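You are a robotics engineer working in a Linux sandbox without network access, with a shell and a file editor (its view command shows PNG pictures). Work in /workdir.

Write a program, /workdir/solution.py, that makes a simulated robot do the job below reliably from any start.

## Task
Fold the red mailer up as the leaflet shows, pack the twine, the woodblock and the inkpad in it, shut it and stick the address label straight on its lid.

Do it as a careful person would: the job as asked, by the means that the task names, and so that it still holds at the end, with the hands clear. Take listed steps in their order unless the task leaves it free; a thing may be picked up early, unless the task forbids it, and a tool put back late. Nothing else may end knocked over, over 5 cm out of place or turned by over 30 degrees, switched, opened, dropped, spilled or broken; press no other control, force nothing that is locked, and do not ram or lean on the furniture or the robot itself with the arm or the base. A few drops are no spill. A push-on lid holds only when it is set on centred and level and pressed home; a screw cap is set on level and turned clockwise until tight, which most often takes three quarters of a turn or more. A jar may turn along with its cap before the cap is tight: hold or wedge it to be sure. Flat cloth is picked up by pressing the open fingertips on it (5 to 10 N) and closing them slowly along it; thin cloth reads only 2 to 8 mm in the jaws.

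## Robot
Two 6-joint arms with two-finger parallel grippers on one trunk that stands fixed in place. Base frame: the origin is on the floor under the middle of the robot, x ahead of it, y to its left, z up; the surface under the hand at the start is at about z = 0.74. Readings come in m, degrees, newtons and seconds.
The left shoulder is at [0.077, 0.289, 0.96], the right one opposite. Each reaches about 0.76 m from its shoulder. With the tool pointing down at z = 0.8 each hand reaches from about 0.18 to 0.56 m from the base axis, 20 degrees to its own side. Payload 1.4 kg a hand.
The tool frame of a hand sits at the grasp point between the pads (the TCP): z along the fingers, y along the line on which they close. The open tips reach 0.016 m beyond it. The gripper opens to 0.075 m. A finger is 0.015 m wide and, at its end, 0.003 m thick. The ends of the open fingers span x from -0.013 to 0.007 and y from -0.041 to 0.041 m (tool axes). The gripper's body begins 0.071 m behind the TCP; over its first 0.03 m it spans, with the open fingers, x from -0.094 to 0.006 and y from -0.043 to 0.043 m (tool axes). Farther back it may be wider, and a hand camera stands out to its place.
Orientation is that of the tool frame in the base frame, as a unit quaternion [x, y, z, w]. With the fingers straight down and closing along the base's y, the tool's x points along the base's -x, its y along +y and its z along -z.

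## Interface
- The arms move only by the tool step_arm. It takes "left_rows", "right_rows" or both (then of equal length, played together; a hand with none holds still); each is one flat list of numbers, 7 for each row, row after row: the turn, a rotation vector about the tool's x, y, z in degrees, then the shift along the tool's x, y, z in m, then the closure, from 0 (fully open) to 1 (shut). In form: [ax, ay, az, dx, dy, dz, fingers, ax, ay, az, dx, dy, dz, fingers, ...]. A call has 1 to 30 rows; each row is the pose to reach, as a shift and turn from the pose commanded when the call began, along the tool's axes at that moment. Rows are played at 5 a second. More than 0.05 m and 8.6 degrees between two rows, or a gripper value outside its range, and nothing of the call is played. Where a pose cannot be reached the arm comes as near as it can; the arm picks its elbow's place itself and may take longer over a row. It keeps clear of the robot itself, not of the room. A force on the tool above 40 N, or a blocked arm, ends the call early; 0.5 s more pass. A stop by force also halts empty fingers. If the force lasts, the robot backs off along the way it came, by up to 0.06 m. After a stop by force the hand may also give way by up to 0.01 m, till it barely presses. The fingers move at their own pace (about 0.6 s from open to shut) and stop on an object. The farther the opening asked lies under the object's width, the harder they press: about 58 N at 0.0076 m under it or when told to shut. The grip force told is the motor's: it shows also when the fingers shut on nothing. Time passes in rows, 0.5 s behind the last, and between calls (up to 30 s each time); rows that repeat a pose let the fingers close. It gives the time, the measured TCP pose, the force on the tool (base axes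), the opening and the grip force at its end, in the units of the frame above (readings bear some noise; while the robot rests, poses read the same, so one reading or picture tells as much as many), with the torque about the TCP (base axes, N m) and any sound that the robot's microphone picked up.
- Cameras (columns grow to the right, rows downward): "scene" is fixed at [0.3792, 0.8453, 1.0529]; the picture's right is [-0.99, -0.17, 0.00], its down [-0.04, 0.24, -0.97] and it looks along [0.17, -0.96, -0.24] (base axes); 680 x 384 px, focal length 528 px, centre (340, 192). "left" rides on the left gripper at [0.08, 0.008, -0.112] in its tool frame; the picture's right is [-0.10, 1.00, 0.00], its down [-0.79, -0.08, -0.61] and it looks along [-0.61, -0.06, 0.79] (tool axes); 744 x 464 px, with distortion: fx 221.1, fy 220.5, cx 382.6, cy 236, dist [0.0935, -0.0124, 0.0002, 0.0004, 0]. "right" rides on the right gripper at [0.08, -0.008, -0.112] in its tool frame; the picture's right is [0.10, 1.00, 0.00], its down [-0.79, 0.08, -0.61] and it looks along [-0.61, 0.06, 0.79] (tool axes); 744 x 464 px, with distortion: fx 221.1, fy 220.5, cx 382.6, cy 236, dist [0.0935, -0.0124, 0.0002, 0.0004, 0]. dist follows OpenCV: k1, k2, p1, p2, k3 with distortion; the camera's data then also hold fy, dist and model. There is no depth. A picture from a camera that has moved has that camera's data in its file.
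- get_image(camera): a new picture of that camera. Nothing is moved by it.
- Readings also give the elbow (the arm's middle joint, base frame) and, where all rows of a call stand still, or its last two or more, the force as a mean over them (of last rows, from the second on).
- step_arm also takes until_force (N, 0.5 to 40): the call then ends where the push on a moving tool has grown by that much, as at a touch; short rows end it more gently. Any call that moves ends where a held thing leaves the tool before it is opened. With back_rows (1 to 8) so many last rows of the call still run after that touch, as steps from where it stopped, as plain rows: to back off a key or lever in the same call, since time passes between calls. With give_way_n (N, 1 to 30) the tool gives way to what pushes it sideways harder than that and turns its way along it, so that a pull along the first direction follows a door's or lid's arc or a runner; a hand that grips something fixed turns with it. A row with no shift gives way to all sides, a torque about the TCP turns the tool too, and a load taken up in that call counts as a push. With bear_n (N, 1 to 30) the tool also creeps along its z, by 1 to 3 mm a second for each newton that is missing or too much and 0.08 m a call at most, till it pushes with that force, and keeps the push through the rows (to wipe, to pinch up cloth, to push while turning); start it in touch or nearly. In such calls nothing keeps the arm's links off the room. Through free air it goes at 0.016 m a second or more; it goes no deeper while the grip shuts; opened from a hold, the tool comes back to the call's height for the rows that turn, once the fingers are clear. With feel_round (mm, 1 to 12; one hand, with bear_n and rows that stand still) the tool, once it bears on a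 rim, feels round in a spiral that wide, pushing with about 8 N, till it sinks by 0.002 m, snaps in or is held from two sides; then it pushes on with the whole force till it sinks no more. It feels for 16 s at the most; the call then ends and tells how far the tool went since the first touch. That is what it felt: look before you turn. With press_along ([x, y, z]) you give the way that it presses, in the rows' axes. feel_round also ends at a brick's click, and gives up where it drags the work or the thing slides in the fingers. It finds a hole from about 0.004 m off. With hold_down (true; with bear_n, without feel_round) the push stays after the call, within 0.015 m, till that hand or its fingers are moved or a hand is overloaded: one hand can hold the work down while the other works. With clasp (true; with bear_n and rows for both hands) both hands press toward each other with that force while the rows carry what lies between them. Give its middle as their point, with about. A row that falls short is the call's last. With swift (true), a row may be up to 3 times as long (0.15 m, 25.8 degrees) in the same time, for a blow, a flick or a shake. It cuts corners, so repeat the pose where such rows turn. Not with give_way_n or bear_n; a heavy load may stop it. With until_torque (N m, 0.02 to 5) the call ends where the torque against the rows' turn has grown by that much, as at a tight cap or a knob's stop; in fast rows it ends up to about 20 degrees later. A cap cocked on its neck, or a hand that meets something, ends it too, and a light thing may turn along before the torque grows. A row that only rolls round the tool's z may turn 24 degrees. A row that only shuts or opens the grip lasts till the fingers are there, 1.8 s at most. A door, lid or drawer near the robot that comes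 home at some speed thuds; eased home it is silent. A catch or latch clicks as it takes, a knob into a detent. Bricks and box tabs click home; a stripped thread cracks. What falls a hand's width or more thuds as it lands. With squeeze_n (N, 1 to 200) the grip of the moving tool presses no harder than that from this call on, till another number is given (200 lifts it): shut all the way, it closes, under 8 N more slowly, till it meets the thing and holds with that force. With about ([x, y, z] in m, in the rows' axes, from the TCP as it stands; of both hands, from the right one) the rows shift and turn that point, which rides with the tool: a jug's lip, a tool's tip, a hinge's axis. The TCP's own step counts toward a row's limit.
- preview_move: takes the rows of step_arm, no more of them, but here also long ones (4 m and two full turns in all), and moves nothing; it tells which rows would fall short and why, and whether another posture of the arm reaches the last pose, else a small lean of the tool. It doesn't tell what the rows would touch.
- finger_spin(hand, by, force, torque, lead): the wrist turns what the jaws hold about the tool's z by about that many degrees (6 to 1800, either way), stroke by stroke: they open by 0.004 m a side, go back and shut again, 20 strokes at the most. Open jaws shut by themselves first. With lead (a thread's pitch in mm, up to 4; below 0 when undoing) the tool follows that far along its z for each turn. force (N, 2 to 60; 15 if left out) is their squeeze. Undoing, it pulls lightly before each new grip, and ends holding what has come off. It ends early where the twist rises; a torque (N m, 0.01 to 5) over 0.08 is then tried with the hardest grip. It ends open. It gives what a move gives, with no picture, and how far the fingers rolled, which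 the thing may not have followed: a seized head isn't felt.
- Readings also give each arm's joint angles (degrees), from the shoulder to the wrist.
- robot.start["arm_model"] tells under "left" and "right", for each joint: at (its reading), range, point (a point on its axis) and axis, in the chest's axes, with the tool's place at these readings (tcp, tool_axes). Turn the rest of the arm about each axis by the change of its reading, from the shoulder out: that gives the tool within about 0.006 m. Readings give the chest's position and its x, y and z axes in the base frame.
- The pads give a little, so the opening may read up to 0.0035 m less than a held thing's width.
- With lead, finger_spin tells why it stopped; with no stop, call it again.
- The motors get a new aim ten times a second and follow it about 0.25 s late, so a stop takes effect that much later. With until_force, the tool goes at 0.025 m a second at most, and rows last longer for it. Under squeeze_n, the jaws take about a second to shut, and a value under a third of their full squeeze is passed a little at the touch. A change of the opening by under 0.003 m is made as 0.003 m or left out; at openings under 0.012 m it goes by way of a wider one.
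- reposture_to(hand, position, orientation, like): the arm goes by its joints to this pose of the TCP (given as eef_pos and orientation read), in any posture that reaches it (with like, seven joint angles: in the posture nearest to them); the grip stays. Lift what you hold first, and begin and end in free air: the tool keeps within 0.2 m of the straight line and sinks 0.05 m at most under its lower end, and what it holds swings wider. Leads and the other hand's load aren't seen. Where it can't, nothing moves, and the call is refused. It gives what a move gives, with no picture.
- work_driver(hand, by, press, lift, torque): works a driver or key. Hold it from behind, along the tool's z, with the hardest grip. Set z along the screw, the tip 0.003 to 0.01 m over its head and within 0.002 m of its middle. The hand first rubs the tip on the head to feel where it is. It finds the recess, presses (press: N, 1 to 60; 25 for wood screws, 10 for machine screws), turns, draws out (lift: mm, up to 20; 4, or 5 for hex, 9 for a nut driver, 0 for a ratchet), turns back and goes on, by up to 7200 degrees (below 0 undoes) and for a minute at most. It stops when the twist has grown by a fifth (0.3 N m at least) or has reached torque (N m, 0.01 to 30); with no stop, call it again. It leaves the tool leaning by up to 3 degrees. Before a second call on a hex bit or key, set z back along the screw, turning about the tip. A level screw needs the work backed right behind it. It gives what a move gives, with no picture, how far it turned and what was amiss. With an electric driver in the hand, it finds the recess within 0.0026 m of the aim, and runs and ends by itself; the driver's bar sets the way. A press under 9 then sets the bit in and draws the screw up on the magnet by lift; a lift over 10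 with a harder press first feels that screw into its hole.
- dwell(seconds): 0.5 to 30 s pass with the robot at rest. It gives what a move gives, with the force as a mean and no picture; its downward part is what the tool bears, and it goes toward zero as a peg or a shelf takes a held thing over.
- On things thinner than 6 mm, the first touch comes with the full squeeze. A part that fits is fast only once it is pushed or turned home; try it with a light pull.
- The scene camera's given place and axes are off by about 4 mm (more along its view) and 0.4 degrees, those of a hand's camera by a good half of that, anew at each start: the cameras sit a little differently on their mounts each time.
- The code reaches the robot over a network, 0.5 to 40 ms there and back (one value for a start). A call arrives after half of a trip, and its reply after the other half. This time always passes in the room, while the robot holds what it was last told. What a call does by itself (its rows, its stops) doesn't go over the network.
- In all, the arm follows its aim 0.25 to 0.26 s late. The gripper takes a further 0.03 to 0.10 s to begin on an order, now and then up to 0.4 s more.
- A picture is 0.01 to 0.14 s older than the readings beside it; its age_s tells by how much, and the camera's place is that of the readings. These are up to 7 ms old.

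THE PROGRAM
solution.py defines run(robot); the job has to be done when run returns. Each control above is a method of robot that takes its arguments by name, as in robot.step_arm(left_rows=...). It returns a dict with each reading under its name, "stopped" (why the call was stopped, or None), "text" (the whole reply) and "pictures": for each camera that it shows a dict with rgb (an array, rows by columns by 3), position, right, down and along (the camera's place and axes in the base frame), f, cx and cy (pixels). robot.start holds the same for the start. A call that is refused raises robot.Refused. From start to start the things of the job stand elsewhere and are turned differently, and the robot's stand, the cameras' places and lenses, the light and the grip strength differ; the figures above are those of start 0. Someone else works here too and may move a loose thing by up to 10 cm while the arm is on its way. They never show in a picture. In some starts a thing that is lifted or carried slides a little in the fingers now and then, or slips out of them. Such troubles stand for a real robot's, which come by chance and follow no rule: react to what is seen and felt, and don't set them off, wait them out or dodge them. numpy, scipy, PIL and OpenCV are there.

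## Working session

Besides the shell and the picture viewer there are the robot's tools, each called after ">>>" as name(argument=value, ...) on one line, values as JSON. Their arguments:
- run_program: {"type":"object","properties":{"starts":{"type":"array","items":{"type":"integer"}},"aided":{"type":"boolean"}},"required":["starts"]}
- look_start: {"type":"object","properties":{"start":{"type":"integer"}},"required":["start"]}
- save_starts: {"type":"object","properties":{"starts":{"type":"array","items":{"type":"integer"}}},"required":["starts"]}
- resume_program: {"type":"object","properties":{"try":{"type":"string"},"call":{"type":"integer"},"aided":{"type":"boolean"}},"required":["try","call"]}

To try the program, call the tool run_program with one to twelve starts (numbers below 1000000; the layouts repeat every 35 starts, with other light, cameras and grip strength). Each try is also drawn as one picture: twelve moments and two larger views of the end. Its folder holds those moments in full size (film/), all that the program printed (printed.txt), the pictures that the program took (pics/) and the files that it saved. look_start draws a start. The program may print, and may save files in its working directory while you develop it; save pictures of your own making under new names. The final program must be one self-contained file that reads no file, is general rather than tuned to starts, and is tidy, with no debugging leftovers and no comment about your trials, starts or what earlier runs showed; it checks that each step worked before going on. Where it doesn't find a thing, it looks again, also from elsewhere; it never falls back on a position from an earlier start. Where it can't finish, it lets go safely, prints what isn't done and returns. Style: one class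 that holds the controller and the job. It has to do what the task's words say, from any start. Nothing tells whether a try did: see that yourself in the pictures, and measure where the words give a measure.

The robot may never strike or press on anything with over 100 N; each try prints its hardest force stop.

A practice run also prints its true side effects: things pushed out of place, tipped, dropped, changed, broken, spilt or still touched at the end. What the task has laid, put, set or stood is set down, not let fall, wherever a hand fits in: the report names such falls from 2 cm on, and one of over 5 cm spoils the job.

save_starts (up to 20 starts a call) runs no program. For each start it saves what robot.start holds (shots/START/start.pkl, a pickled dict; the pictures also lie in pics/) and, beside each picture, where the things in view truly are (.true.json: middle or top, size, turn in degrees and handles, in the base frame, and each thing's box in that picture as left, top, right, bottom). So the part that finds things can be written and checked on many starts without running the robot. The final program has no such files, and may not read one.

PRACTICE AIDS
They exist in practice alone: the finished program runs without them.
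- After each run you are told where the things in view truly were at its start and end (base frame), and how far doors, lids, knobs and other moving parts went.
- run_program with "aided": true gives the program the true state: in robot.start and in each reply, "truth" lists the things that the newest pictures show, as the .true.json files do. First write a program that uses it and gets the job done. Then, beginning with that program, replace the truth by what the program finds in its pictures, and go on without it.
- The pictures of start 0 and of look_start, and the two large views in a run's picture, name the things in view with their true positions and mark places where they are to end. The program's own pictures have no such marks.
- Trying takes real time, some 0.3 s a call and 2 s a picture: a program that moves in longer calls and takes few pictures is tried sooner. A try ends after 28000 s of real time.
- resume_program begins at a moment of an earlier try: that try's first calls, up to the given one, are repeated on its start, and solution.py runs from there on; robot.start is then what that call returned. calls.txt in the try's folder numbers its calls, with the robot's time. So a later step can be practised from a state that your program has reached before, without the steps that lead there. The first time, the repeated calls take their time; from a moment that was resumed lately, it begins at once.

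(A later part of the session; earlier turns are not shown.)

```bash
cd /workdir && cat src/30_fold.py
```

```text
    # ------------------------------------------------------------------ folding

    def pry(self, hand, edge, side, lean, span):
        """Bend a flat flap up far enough for a finger to get under it.

        The outer finger slides along the table against the flap's edge, the inner one then bears on the card behind
        the crease, a span away, and the hand rolls over it. side is 1 if the card lies toward the lid from the edge."""
        rim = self.at([*edge, -1.5])
        into = side * rim[:3, 1]

        def station(finger, spot, gap, roll, push=0.0, bear=0.0):
            """The inner (1) or outer (-1) finger is at a spot."""
            turn = rim[:3, :3] @ rot("x", side * roll) @ rot("y", -lean)
            tip = pose(spot, turn) @ pose([0, -finger * side * gap / 2, 0])
            return self.pushing(hand, tip, push * into - bear * UP, spot)

        spot = rim[:3, 3] - 0.009 * into
        self.go(hand, station(-1, spot + 0.015 * UP, span, -8), span)
        self.move(hand, station(-1, spot, span, -8, 0, 3), None, station(-1, rim[:3, 3], span, -7, 7, 3), None,
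                  speed=0.05)
        self.say('landed', hands=[hand])  # dev
        spot = np.array([*apply(self.tip(hand), [0, side * span / 2, 0])[:2], TABLE + CARD])
        self.move(hand, station(1, spot, span, -3, 8, 6), station(1, spot, span, -2, 9, 18), None,
                  (None, span - 0.004), None)
        self.say('closed', hands=[hand])  # dev
        for roll in (7, 14, 21, 28):
            width = self.now[f"{hand}_finger_gap"] - 0.001
            spot[:2] = apply(self.tip(hand), [0, side * width / 2, 0])[:2]
            self.move(hand, (station(1, spot, width, roll, 9, 18), width - 0.003), speed=0.04)
            self.say('roll', hands=[hand])  # dev
        self.wait(2)
        self.move(hand, (station(1, spot - 0.002 * UP, OPEN, roll), OPEN), None, station(1, spot + 0.02 * UP, OPEN, 16))
        self.say('pried', hands=[hand])  # dev

    def behind(self, wall, x, angle, radius, tilt, off=3):
        """Fingertips behind the front (-1) or back (1) wall when it stands at an angle."""
        c, s = cos_sin(angle)
        return self.at([x, wall * (56.5 + radius * c + off * s), radius * s - off * c], 0, 0, -wall * tilt)

    def recheck(self, *scan, mm=3):
        """Look again with both hands' cameras, as the mailer may have shifted."""
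        self.box_moved(mm, mm / 2)
        return self.look(scan=scan)

    def looks_rather(self, views, *states):
        """Whether pictures fit any of some other states of the creases clearly better than the estimate."""
        scores = [sum(overlap(view, panel_frames(self.box(), {**self.angles(), **state})) for view in views)
                  for state in ({}, *states)]
        self.note('rather', np.array(scores) - scores[0])  # dev
        return max(scores) > scores[0] + 50

    def hold_down(self, hand, *station):
        """Bear on the card hard enough for the other hand to work on it."""
        self.go(hand, raised(self.at(*station), 0.03))
        self.recheck()
        self.press(hand, self.at(*station), 22)
        self.recheck(mm=1.5)

    def slip_under(self, hand, x, edge, tilt, height):
        """Pass the lower of the open fingers under an edge that is raised to a height. Gives that finger's offset."""
        way, z = np.sign(edge), np.clip(height / 2, 3, 7)
        lower = pose([0, -0.014 * way, 0])
        outside, near, inside = (self.at([x, edge + far * way, z], 0, 0, -way * tilt) @ lower for far in (18, 6, -11))
        self.move(hand, (raised(outside, 0.002), 0.028), near, speed=0.05)
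        self.say('near', hands=[hand])  # dev
        self.move(hand, self.ahead(hand, near), self.ahead(hand, inside), speed=0.05)
        self.say('under', hands=[hand])  # dev
        return lower

    def wall_stroke(self, wall, angles):
        """Stations for the hand that pushes the front (-1) or back (1) wall through some angles."""
        return [self.pushing(LEFT if wall > 0 else RIGHT,
                             self.behind(wall, 22, angle, 46, np.interp(angle, (80, 150), (44, 36))),
                             np.interp(angle, (50, 140, 160), (2, 9, 16)) * self.way([0, *cos_sin(90 + wall * angle)]))
                for angle in angles]

    def push_wall(self, hand, wall):
        """Push a wall that is partly up past square, while the other hand bears on the base, and stay behind it."""
        self.move(hand, (self.at([22, 104 * wall, 12], 0, 0, -44 * wall), 0),
                  self.at([22, 84 * wall, 15], 0, 0, -44 * wall),
                  *self.wall_stroke(wall, (85, 108, 130)), None, None, speed=0.09)
        self.say('held', hands=HANDS)  # dev
        self.move(hand, self.behind(wall, 22, 100, 47, 42), self.behind(wall, 22, 35, 55, 44), speed=0.12)
        self.lift(OTHER[hand])
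        name = "back" if wall > 0 else "front"
        self.expect(name, 65, 4)
        self.recheck((name, 10, 95), *[("lid", -30, 25)] * (wall > 0), mm=5)

    def raise_front(self):
        """Pry the front wall off the table, get a finger under it and fold it up."""
        for _ in range(6):
            if self.angles()["front"] < 6.5:
                self.go(RIGHT, self.at([30, -100, 60], 0, 0, 15), OPEN)
                self.hold_down(LEFT, [20, 135, 2], 0, 0, -30)
                self.pry(RIGHT, (30, -114), 1, 12, 0.068)
                self.lift(LEFT)
            self.go(RIGHT, self.at([22, -132, 30], 0, 0, 45), 0.028)
            self.recheck(("front", 0, 40))
            if self.angles()["front"] < 6.5:
                continue
            self.hold_down(LEFT, [22, 25, 2], 0, 0, -25)
            lower = self.slip_under(RIGHT, 22, -114, 45, 57 * cos_sin(self.angles()["front"])[1])
            self.move(RIGHT, *[self.pushing(RIGHT, self.behind(-1, 22, angle, 43, 45, 2) @ lower,
                                            self.way([0, *(2 + angle / 16) * cos_sin(90 - angle)]))
                               for angle in (22, 45, 60, 78)], None, None, speed=0.07)
            self.say('lifted', hands=[RIGHT])  # dev
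            self.move(RIGHT, self.behind(-1, 22, 45, 53, 45) @ lower, self.at([22, -128, 20], 0, 0, 45) @ lower,
                      (self.at([22, -128, 14], 0, 0, 44), 0), speed=0.1)
            self.expect("front", 30, 4)
            self.recheck(("front", 0, 60))
            if self.angles()["front"] > 16:
                self.push_wall(RIGHT, -1)
                if self.angles()["front"] > 50:
                    return
            else:
                self.expect("front", 6, 2)
                self.lift(LEFT)
        raise Trouble("the front wall would not come up")

    def lift_lid(self):
        """Take the lid by its loosened tuck flap and draw it upright, and the back wall with it."""
        lower = self.slip_under(LEFT, 0, 274, 48, 51 * cos_sin(self.angles()["tuck"])[1])
        self.move(LEFT, self.behind(1, 0, 10, 201, 48) @ lower, self.behind(1, 0, 22, 199, 48) @ lower, speed=0.1)
        self.move(LEFT, (self.behind(1, 0, 23, 199, 48), 0), None, None, speed=0.04)
        self.say('grip', hands=[LEFT])  # dev
        if self.now["left_finger_gap"] < 0.001:
            return
        radius = norm(1000 * apply(inv(self.box()), self.tip(LEFT)[:3, 3]) - [0, 56.5, 0])
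        arc = [self.pushing(LEFT, self.behind(1, 0, angle, radius, tilt) @ pose(R=rot("y", (45 - angle) / 3.5)),
                            self.way([0, *4 * cos_sin(angle)]))
               for angle, tilt in ((45, 40), (65, 28), (85, 18), (98, 10))]
        self.move(LEFT, *arc, None, None, speed=0.1)
        self.say('up', hands=HANDS)  # dev
        self.move(LEFT, self.tip(LEFT), (None, 0.04), None, self.behind(1, 0, 70, radius, 30),
                  self.behind(1, 0, 45, radius + 40, 40), speed=0.12)
        for crease, angle in (("back", 44), ("lid", 3), ("tuck", 0)):
            self.expect(crease, angle, 4)
        self.recheck(("back", 5, 65), ("lid", -5, 30))

    def raise_back(self):
        """Pry the tuck flap up, lift the back wall by it and fold the wall up from behind."""
        for _ in range(6):
            if self.angles()["back"] < 8:
                self.go(LEFT, self.at([0, 245, 60]), OPEN)
            self.hold_down(RIGHT, [10, -14, 2], 0, 0, 16)
            if self.angles()["back"] < 8:
                if self.angles()["tuck"] < 12:
                    self.pry(LEFT, (-35, 275), -1, 0, 0.063)
                self.go(LEFT, self.at([0, 286, 36], 0, 0, -48), 0.028)
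                self.recheck(("tuck", 0, 30))
                if self.angles()["tuck"] > 6:
                    self.lift_lid()
            if self.angles()["back"] < 8:
                self.lift(RIGHT)
                continue
            self.move(LEFT, (self.behind(1, 22, np.clip(self.angles()["back"] - 20, 3, 25), 225, 45), 0))
            self.push_wall(LEFT, 1)
            if self.angles()["back"] > 50:
                return
        raise Trouble("the back wall would not come up")

    def square_walls(self):
        """Push both walls toward each other, far past square, so that they spring back to square."""
        walls = {"back": (LEFT, 1), "front": (RIGHT, -1)}
        beyond = dict.fromkeys(walls, 22)
        for _ in range(4):
            self.go(RIGHT, self.behind(-1, 22, 40, 60, 44))
            self.recheck()
            self.play({hand: [self.behind(wall, 22, self.angles()[name] - 12, 46, 44)]
                       for name, (hand, wall) in walls.items()})
            self.play({hand: self.wall_stroke(wall, (85, 105, 125, 140)) for hand, wall in walls.values()}, speed=0.05)
            for share in (0.3, 0.55, 0.8, 1):
                if max(norm(self.now[f"{hand}_contact_force"]) for hand in HANDS) < 31:
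                    self.play({hand: [*self.wall_stroke(wall, [140 + share * beyond[name]]), None]
                               for name, (hand, wall) in walls.items()}, speed=0.015)
            self.wait(4)
            self.say('held', hands=HANDS)  # dev
            self.play({hand: [self.behind(wall, 22, *station)
                              for station in ((135, 47, 36), (105, 50, 40), (50, 80, 44))]
                       for hand, wall in walls.values()}, speed=0.1)
            for name in walls:
                self.expect(name, 88, 4)
                for side in HANDS:
                    self.expect(f"{side} {name} ear", -15, 8)
            self.expect("lid", -15, 5)
            self.recheck(("back", 40, 105), ("front", 40, 105), ("lid", -35, 25), mm=5)
            if min(self.angles()[name] for name in walls) > 83.5:
                return
            for name in walls:
                beyond[name] += np.clip(87 - self.angles()[name], -5, 7)
        if min(self.angles()[name] for name in walls) < 80:
            raise Trouble("the walls would not stay up")

    def grip_card(self, hand, where, gap, back):
        """Close the fingers on a panel. where: gives the fingertips' pose from the present estimate."""
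        for _ in range(3):
            self.go(hand, where() @ pose([0, 0, -back]), gap)
            self.recheck()
            self.move(hand, where() @ pose([0, 0, -0.8 * back]), where(), speed=0.1)
            self.fingers(hand, 0)
            self.say('grip', hands=[hand])  # dev
            if self.now[f"{hand}_finger_gap"] > 0.001:
                return
            self.let_go(hand, gap, back)
        raise Trouble(f"the {hand} hand could not get hold of the mailer")

    def grip_front(self, hand):
        def where():
            c, s = cos_sin(self.angles()["front"])
            return self.at([-50, -56.5 - 35 * c, 25 * s], 0, 27, -2)

        self.grip_card(hand, where, 0.034, 0.052)

    def grip_side(self, hand):
        self.grip_card(hand, lambda: self.at([85, 0, 22], 90, 30), 0.03, 0.06)

    def shift(self, hand, site, held):
        """Slide the mailer to a site by a panel that a hand holds at a given pose."""
        if not self.lies_at(self.sites[site]):
            first, last = self.box(), placed(self.sites[site], TABLE + CARD / 2)
            self.move(hand, *[blend(first, last, t) @ inv(first) @ held for t in np.linspace(0, 1, 9)], None, speed=0.1)
            self.box_moved(6, 4, self.sites[site])

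    def stand_by(self, hand):
        """Put a hand where its camera sees its side of the mailer."""
        self.go(hand, self.at([150, -20, 110], 135, 25, 15))

    def fold_ear(self, hand, wall):
        """Sweep an ear in, far past square so that it springs back to square."""
        name, way = f"{hand} {wall} ear", 1 if wall == "back" else -1
        for further in (0, 3, 6, 6):
            if self.angles()[name] > 84:
                return
            stations = [self.pushing(hand, self.at([x, y + way * further * (angle > 150), z], *turn),
                                     self.way([*-cos_sin(way * (90 - angle)), 0]) * (1 + angle / 80))
                        for angle, (x, y, z), *turn in EAR_STROKES[wall]]
            self.go(hand, stations[0])
            self.move(hand, *stations, speed=0.07)
            self.wait(2)
            self.say('ear', hands=[hand])  # dev
            self.move(hand, *stations[-2:1:-1], stations[2] @ pose([0, 0, -0.04]), speed=0.12)
            self.expect(name, 90, 8)
            self.stand_by(hand)
            self.recheck((name, -40, 120), (wall, 60, 100), mm=4)
        if self.angles()[name] < 70:
            raise Trouble(f"the {name} would not stay in")

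    def straighten_back(self, hand):
        """Draw the back wall, which gives way while its ear is folded, upright again by that ear."""
        def on_ear(angle, ear):
            wall = panel_frames(self.box(), {"back": angle})["back"] @ pose([0, 0.0565, 0], rot("x", -90))
            return self.at([*[85, 0] + 36 * cos_sin(-ear), 24], 90, 36, 0, wall)

        for _ in range(3):
            if self.angles()["back"] > 80:
                return
            self.grip_card(hand, lambda: on_ear(self.angles()["back"], self.angles()[f"{hand} back ear"]), 0.036, 0.05)
            self.move(hand, on_ear(88, 92), self.pushing(hand, on_ear(94, 92), -3 * UP), None, speed=0.04)
            self.say('upright', hands=[hand])  # dev
            self.move(hand, (None, 0.03), None, self.tip(hand) @ pose([0, 0, -0.06]), speed=0.12)
            self.expect("back", 86, 3)
            self.stand_by(hand)
            self.recheck(("back", 60, 100))
        if self.angles()["back"] < 76:
            raise Trouble("the back wall would not stay upright")

    def astride(self, x, z, gap, tilt, y=0.0, lean=30.0):
        """A station across a side wall: the tip of the finger that is nearer the middle of the box is at x, z."""
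        return self.at([x, y, z], 90, lean, tilt) @ pose([0, -self.mirror * gap / 2000, 0]), gap / 1000

    def past(self, crease, radius, angle, *station):
        """Such a station behind a flap that stands at an angle about a crease (x, z)."""
        return self.astride(*np.add(crease, radius * cos_sin(angle) + 3 * cos_sin(angle - 90)), *station)

    def raise_side(self, hand, slant):
        """Tip the mailer with the other hand, get a finger under a side flap and raise it. Returns whether it is up."""
        holder, parts = OTHER[hand], [f"{hand} {part}" for part in ("outer", "top", "inner")]
        level, edge = self.aim(holder), self.at([-88, 0, 0])[:3, 3]
        self.go(hand, *self.astride(228, 14, 0, 45, -25, 10))
        tipping = pose(edge, rot(self.way([0, 1, 0]), -slant * self.mirror)) @ pose(-edge)
        self.move(holder, tipping @ self.tip(holder), None)
        self.say('tipped')  # dev
        self.move(hand, *[self.astride(x, 8, 0, 45, -25, 10) for x in (222, 198)],
                  self.past((88, 0), 108, 18, 0, 45, -25, 10), speed=0.1)
        self.move(holder, level, None)
        self.say('under', hands=[hand])  # dev
        stations = (35, 0, 45, -25, 15), (55, 10, 45, -20, 25), (75, 30, 40, -10, 30), (90, 45, 35)
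        self.move(hand, *[self.past((88, 0), 106, *station) for station in stations], speed=0.1)
        self.say('r90', hands=[hand])  # dev
        for part, angle in zip(parts, (84, 6, 6)):
            self.expect(part, angle, 5)
        if not self.looks_rather([self.view(camera) for camera in HANDS], dict.fromkeys(parts, 0)):
            return True
        for part in parts:
            self.expect(part, 0, 2)
        self.stand_by(hand)
        self.recheck(("back", 60, 100), *[(f"{hand} {wall} ear", -40, 120) for wall in EAR_STROKES], mm=8)
        return False

    def roll_side(self, hand):
        """Roll a raised side flap over the ears."""
        self.move(hand, *[self.past((88, 58), 49, *station) for station in
                          ((112, 50, 30), (135, 54, 25), (158, 56, 20), (180, 56, 14))], speed=0.08)
        self.say('r180', hands=[hand])  # dev
        for angle, tilt in ((195, 7), (210, 1), (228, -1), (246, -1)):
            gap = 8.5 - 43 * cos_sin(angle)[0] - 3 * cos_sin(angle)[1]
            self.move(hand, self.past((81.5, 58), 43, angle, gap, tilt), speed=0.05)
        self.say('r246', hands=[hand])  # dev
        for part in ("outer", "top", "inner", "front ear", "back ear"):
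            self.expect(f"{hand} {part}", 90, 1)

    def prop_back(self):
        """Hold the back wall upright by the lid, as its ear may keep the first wall's tabs from their slots."""
        self.mirror = -1
        self.let_go(LEFT, 0.03)
        self.grip_card(LEFT, lambda: self.on_lid(self.lid()), 0.055, 0.085)
        self.move(LEFT, self.pushing(LEFT, self.on_lid(self.lid(-5)), self.way([0, -2, -8])), speed=0.05)
        self.say('propped', hands=HANDS)  # dev
        self.expect("back", 90, 2)
        self.mirror = 1

    def seat(self, hand):
        """Stroke a rolled wall's tabs into their slots, with a grip light enough to slide, and press it home."""
        tabs = 4 if self.seated else 2
        for attempt in range(14):
            self.move(hand, (self.at([85, 0, 18], 90, 30), 0.0082), None, None, speed=0.04)
            self.say('squeezed', hands=[hand])  # dev
            if attempt == 6 and not self.seated:
                self.prop_back()
            if self.now[f"{hand}_grip_force"] < 26 or attempt % 4 == 3:
                self.move(hand, self.at([85, 0, 6], 90, 30), None, speed=0.04)
                self.say('stroked', hands=[hand])  # dev
            self.move(hand, (None, 0.014), None, self.at([85, 0, 22], 90, 30), speed=0.06)
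            if self.clicks >= tabs:
                break
        self.let_go(hand, 0.018, 0.055)
        for y, force in ((0, 25), (12, 31), (-12, 31)):
            tips = [self.at([81.5, y, 61], heading, lean) for heading in (150, 135, 45) for lean in (5, 15, 25)]
            self.press(hand, tips[np.argmax(self.ease(hand, tips, 0, PANELS).clip(None, 0.02))], force)
            self.wait(0.5)
            self.say('holding', hands=[hand])  # dev
            self.lift(hand)
            if self.clicks >= tabs:
                self.seated = True
                return
        raise Trouble(f"the tabs of the {hand} wall would not click home")

    def fold_side(self, hand, hold):
        """Fold the ears of one side and roll its wall over them. hold: the other hand's station, mirrored likewise."""
        holder, self.mirror = OTHER[hand], -SIDE[hand]
        self.park(hand)
        self.shift(holder, hand, raised(self.at(*hold), 0.002))
        self.move(holder, self.pushing(holder, self.at(*hold), -9 * UP), None)
        self.stand_by(hand)
        self.recheck(mm=6)
        for slant in (8, 9, 11, 13):
            for wall in EAR_STROKES:
                self.fold_ear(hand, wall)
            if not self.seated:
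                self.straighten_back(hand)
            if self.raise_side(hand, slant):
                break
        else:
            raise Trouble(f"the {hand} wall would not come up")
        self.roll_side(hand)
        self.seat(hand)

    def fold_right(self):
        """Fold the right side while the left hand holds the front wall."""
        self.park(RIGHT)
        self.grip_front(LEFT)
        self.fold_side(RIGHT, ([-50, -56.5, 23], 0, 27))

    def fold_left(self):
        """Fold the left side while the right hand holds the finished one, and set the box ready for packing."""
        self.grip_side(RIGHT)
        self.let_go(LEFT, 0.03, 0.085)
        self.fold_side(LEFT, ([-85, 0, 22], 90, 30))
        self.mirror = 1
        self.park(LEFT)
        self.shift(RIGHT, "lid", self.at([85, 0, 24], 90, 30))
        self.let_go(RIGHT, 0.025, 0.07)
        self.look(*HANDS, "scene")
```

```bash
cd /workdir && cat > tools/mont.py <<'EOF'
import sys, cv2, numpy as np
out, cols, scale = sys.argv[1], int(sys.argv[2]), float(sys.argv[3])
ims = []
for f in sys.argv[4:]:
    im = cv2.imread(f); im = cv2.resize(im, (int(744*scale), int(464*scale)), interpolation=cv2.INTER_AREA)
    cv2.putText(im, f.split('/')[-1][:-4], (4, 14), 0, 0.5, (255, 0, 0), 1); ims.append(im)
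while len(ims) % cols: ims.append(0*ims[0])
cv2.imwrite(out, np.vstack([np.hstack(ims[i:i+cols]) for i in range(0, len(ims), cols)]))
EOF
P=runs/107_start496/pics; python3 tools/mont.py /tmp/m.png 3 0.7 $P/051_left.png $P/054_left.png $P/069_left.png $P/072_left.png $P/089_left.png $P/091_scene.png $P/100_left.png $P/111_left.png $P/121_left.png; sed -n 55,84p runs/107_start496/calls.txt | cut -c1-200
```

```text
55 86.5 s step_arm
56 88.7 s step_arm
57 88.7 s get_image
58 92.5 s step_arm
59 92.5 s get_image
60 94.2 s step_arm
61 95.0 s step_arm
62 96.3 s step_arm
63 97.2 s step_arm
64 102.8 s step_arm
65 103.6 s step_arm
66 104.3 s step_arm
67 105.2 s step_arm
68 106.2 s step_arm
69 106.9 s step_arm
70 108.2 s reposture_to
71 108.9 s reposture_to
72 111.5 s step_arm
73 112.3 s step_arm
74 112.3 s get_image
75 112.4 s get_image
76 112.5 s get_image
77 112.8 s get_image
78 112.8 s get_image
79 112.9 s get_image
80 118.7 s step_arm
81 122.7 s step_arm
82 127.5 s step_arm
83 128.4 s step_arm
84 128.4 s get_image
```

View /tmp/m.png

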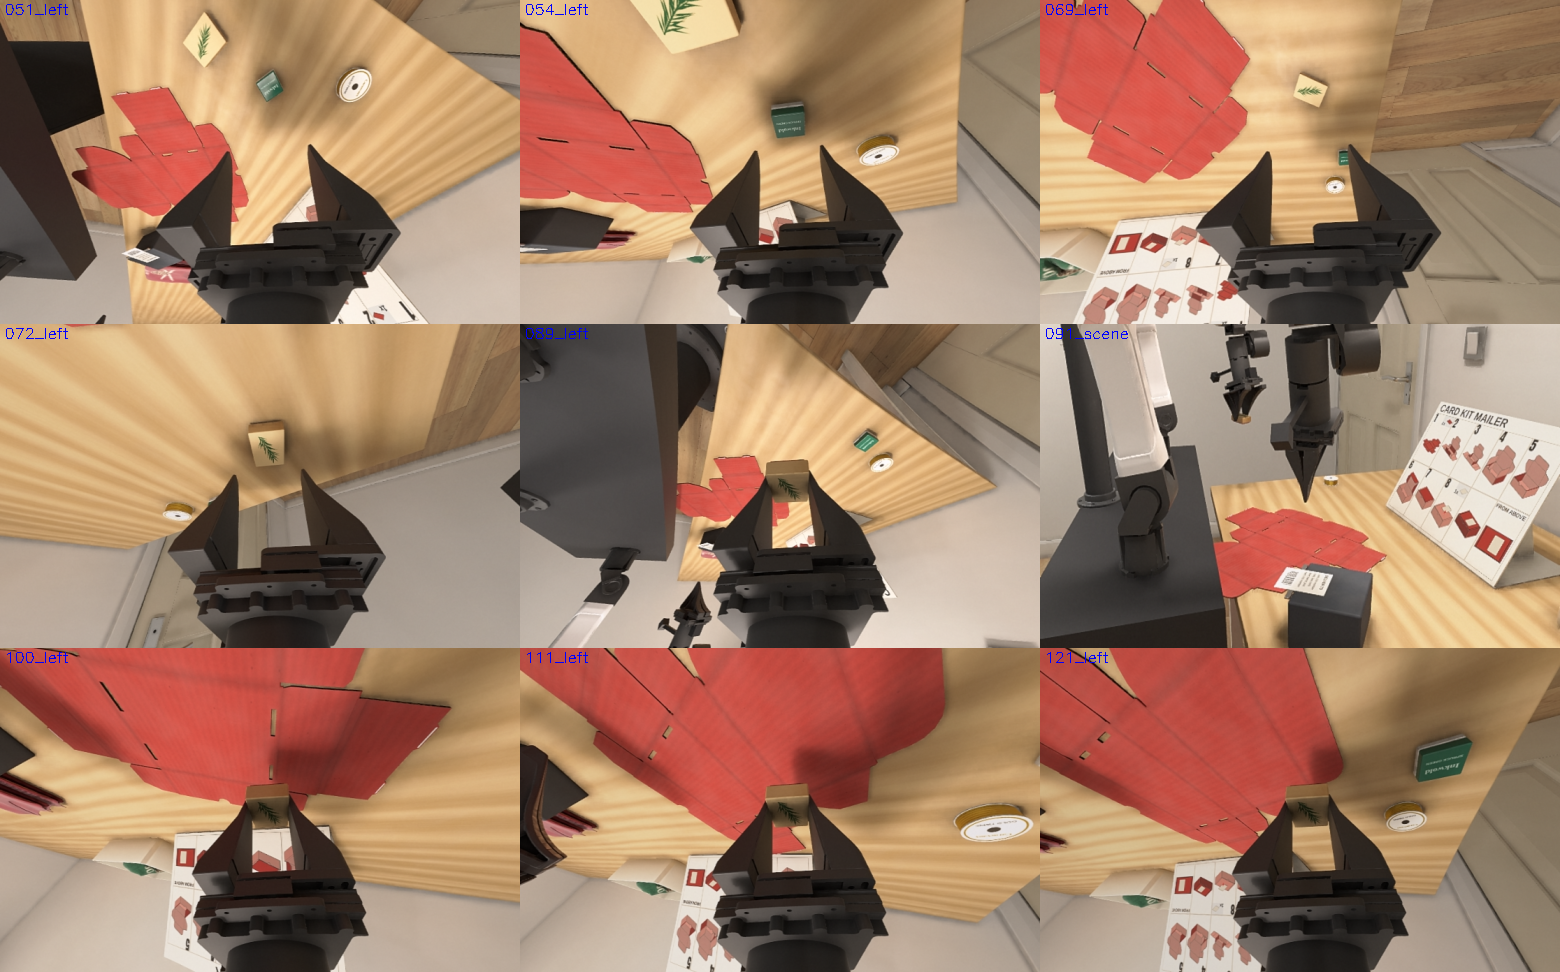

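View /workdir/runs/107_start498/film.png

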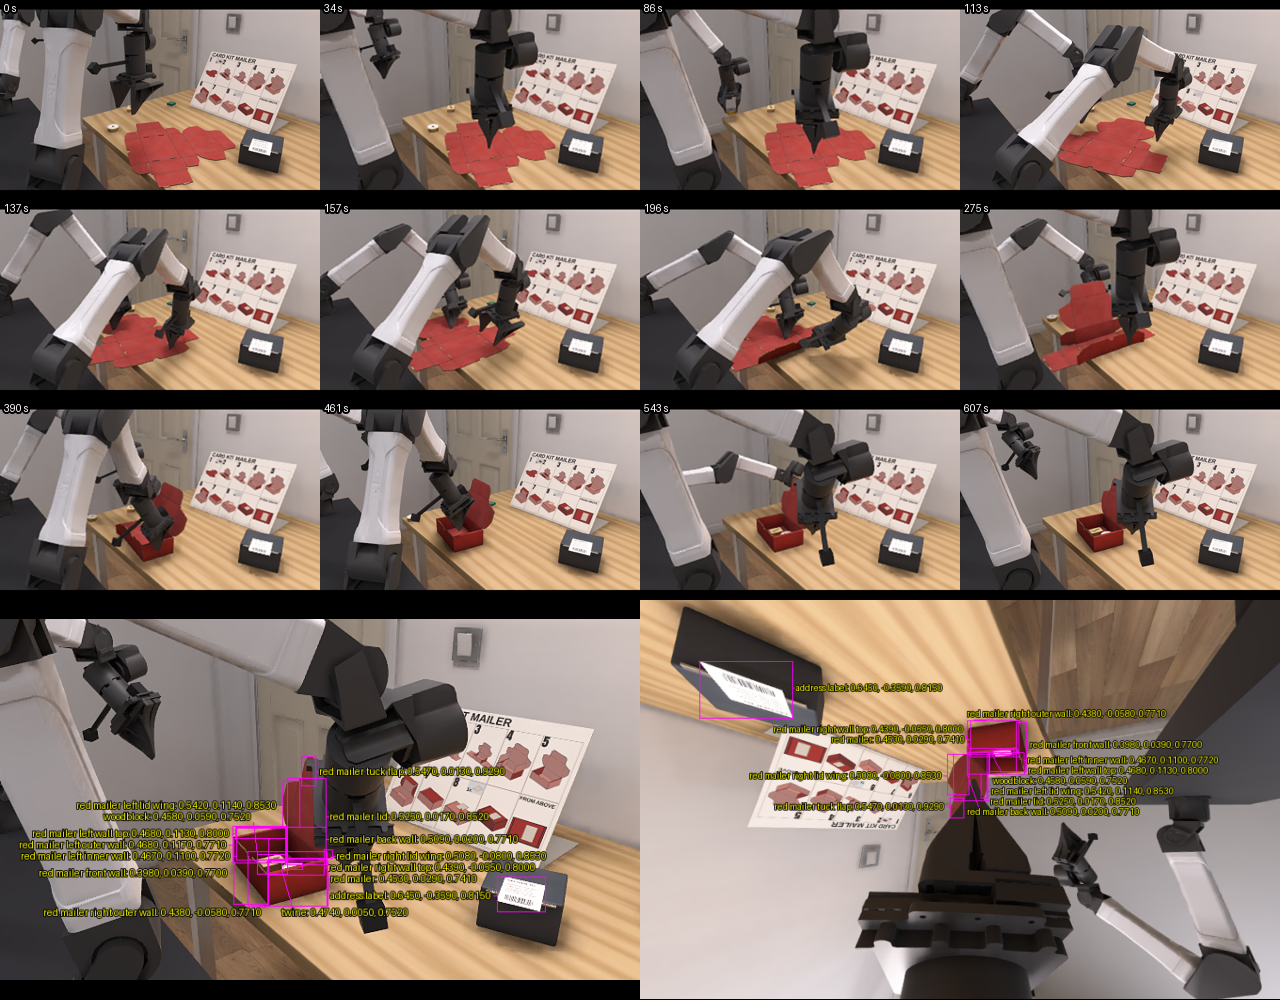

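View /workdir/runs/107_start523/film.png

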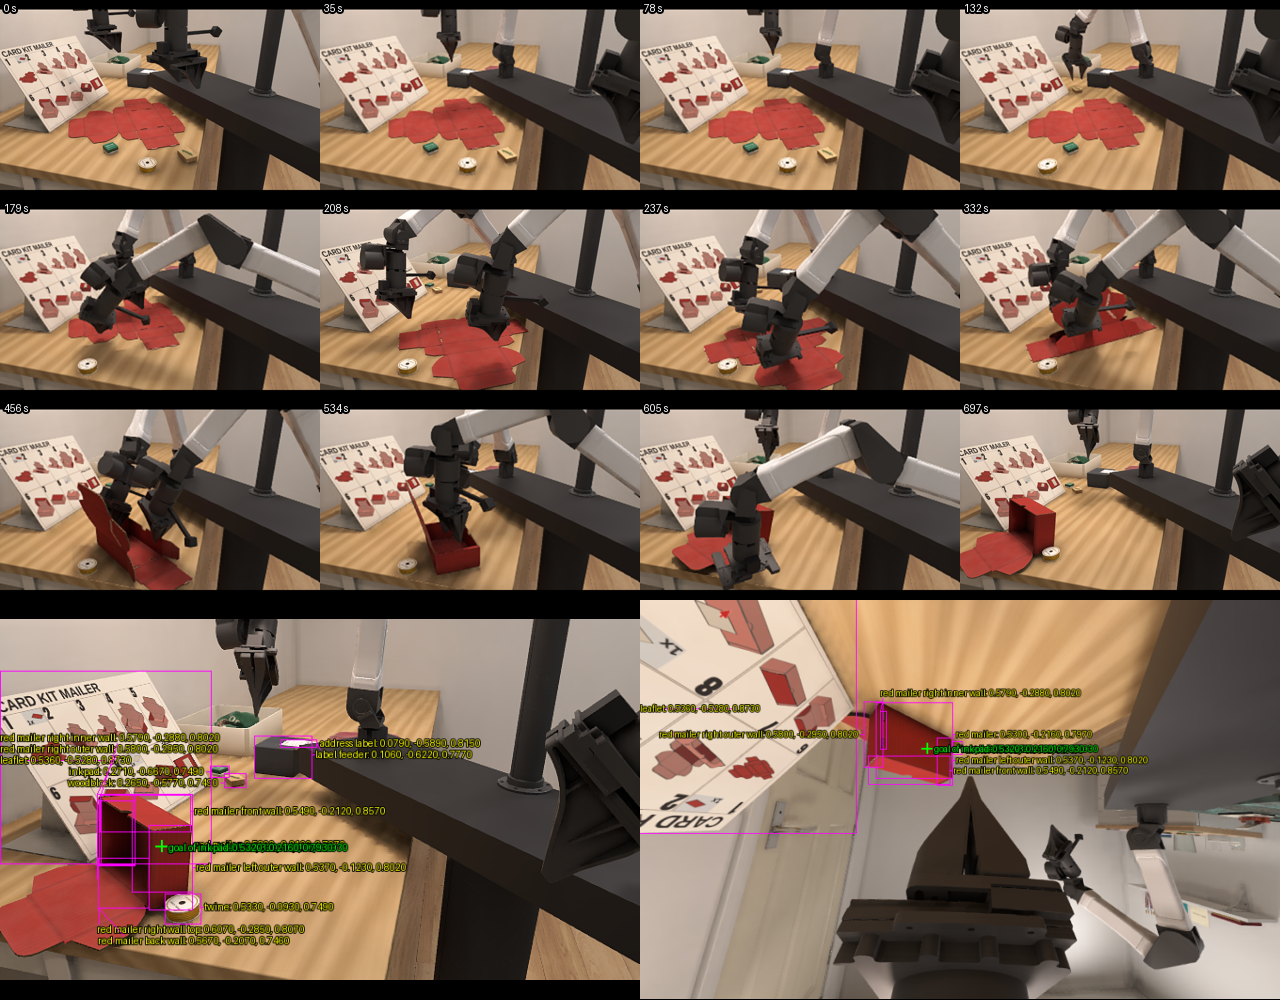

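```bash
cd /workdir && cat > tools/pics.py <<'EOF'
import sys, os
r = sys.argv[1]; t0 = float(sys.argv[2]) if len(sys.argv) > 2 else 0; t1 = float(sys.argv[3]) if len(sys.argv) > 3 else 1e9
pics = sorted((f for f in os.listdir(r + '/pics') if f.endswith('png')), key=lambda f: int(f.split('_')[0]))[3:]
k = 0; out = []
for l in open(r + '/calls.txt'):
    n, t, _, name = l.split()[:4]
    s = None
    if name == 'get_image': s = pics[k][:-4] if k < len(pics) else '?'; k += 1
    elif name == 'reposture_to': s = 'STOP'
    if s and t0 <= float(t) <= t1: out.append(f'{n}@{float(t):.0f}:{s}')
print(' '.join(out))
EOF
python3 tools/pics.py runs/107_start498 560; echo; python3 tools/pics.py runs/107_start523 600
```

```text
367@562:408_left 370@567:411_left 372@570:413_left 375@574:417_left 377@579:419_left 380@583:422_left 382@587:424_left 385@593:427_left 387@596:429_left

368@603:407_left 375@618:415_left 377@622:417_left 379@633:419_left 386@642:427_left 388@645:429_left 394@656:435_left 395@656:436_right 402@666:443_left 403@666:444_left 404@666:445_right 406@669:447_left 412@679:454_left 413@679:455_right
```

```bash
cd /workdir && python3 tools/pics.py runs/107_start498 500; echo; python3 tools/pics.py runs/107_start523 500 620;  sed -n 340,370p runs/107_start523/calls.txt | tr '\n' ';' | sed 's/ s step_arm//g'
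```

```text
323@500:362_left 324@501:363_left 325@501:364_right 327@504:366_left 333@514:373_left 334@515:374_right 341@523:381_left 342@524:382_left 343@524:383_right 346@530:386_left 347@530:387_left 348@530:388_right 351@533:391_left 353@541:393_left 360@550:401_left 362@554:403_left 365@558:406_left 367@562:408_left 370@567:411_left 372@570:413_left 375@574:417_left 377@579:419_left 380@583:422_left 382@587:424_left 385@593:427_left 387@596:429_left

316@501:352_left 317@501:353_right 323@510:360_left 324@510:361_right 345@545:383_left 346@545:384_right 347@545:385_scene 350@555:388_left 351@556:389_left 352@556:390_right 355@559:393_left 358@575:397_left 366@589:405_left 368@603:407_left 375@618:415_left
340 533.7 s dwell;341 534.4;342 540.5;343 543.1;344 544.6;345 544.6 s get_image;346 544.7 s get_image;347 544.7 s get_image;348 551.0;349 555.4;350 555.4 s get_image;351 555.9 s get_image;352 556.0 s get_image;353 558.3;354 559.2;355 559.2 s get_image;356 573.4;357 574.9;358 574.9 s get_image;359 576.5;360 577.2;361 577.9;362 579.4;363 580.5;364 582.3;365 588.7;366 588.7 s get_image;367 603.1;368 603.1 s get_image;369 604.7;370 605.4;
```

```bash
cd /workdir && P=runs/107_start523/pics; python3 tools/mont.py /tmp/m.png 3 0.7 $P/383_left.png $P/384_right.png $P/385_scene.png $P/388_left.png $P/390_right.png $P/393_left.png $P/397_left.png $P/405_left.png $P/407_left.png;  P=runs/107_start498/pics; python3 tools/mont.py /tmp/m2.png 3 0.7 $P/386_left.png $P/391_left.png $P/393_left.png $P/401_left.png $P/403_left.png $P/406_left.png $P/408_left.png $P/411_left.png $P/413_left.png
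```

```text
(no output)
```

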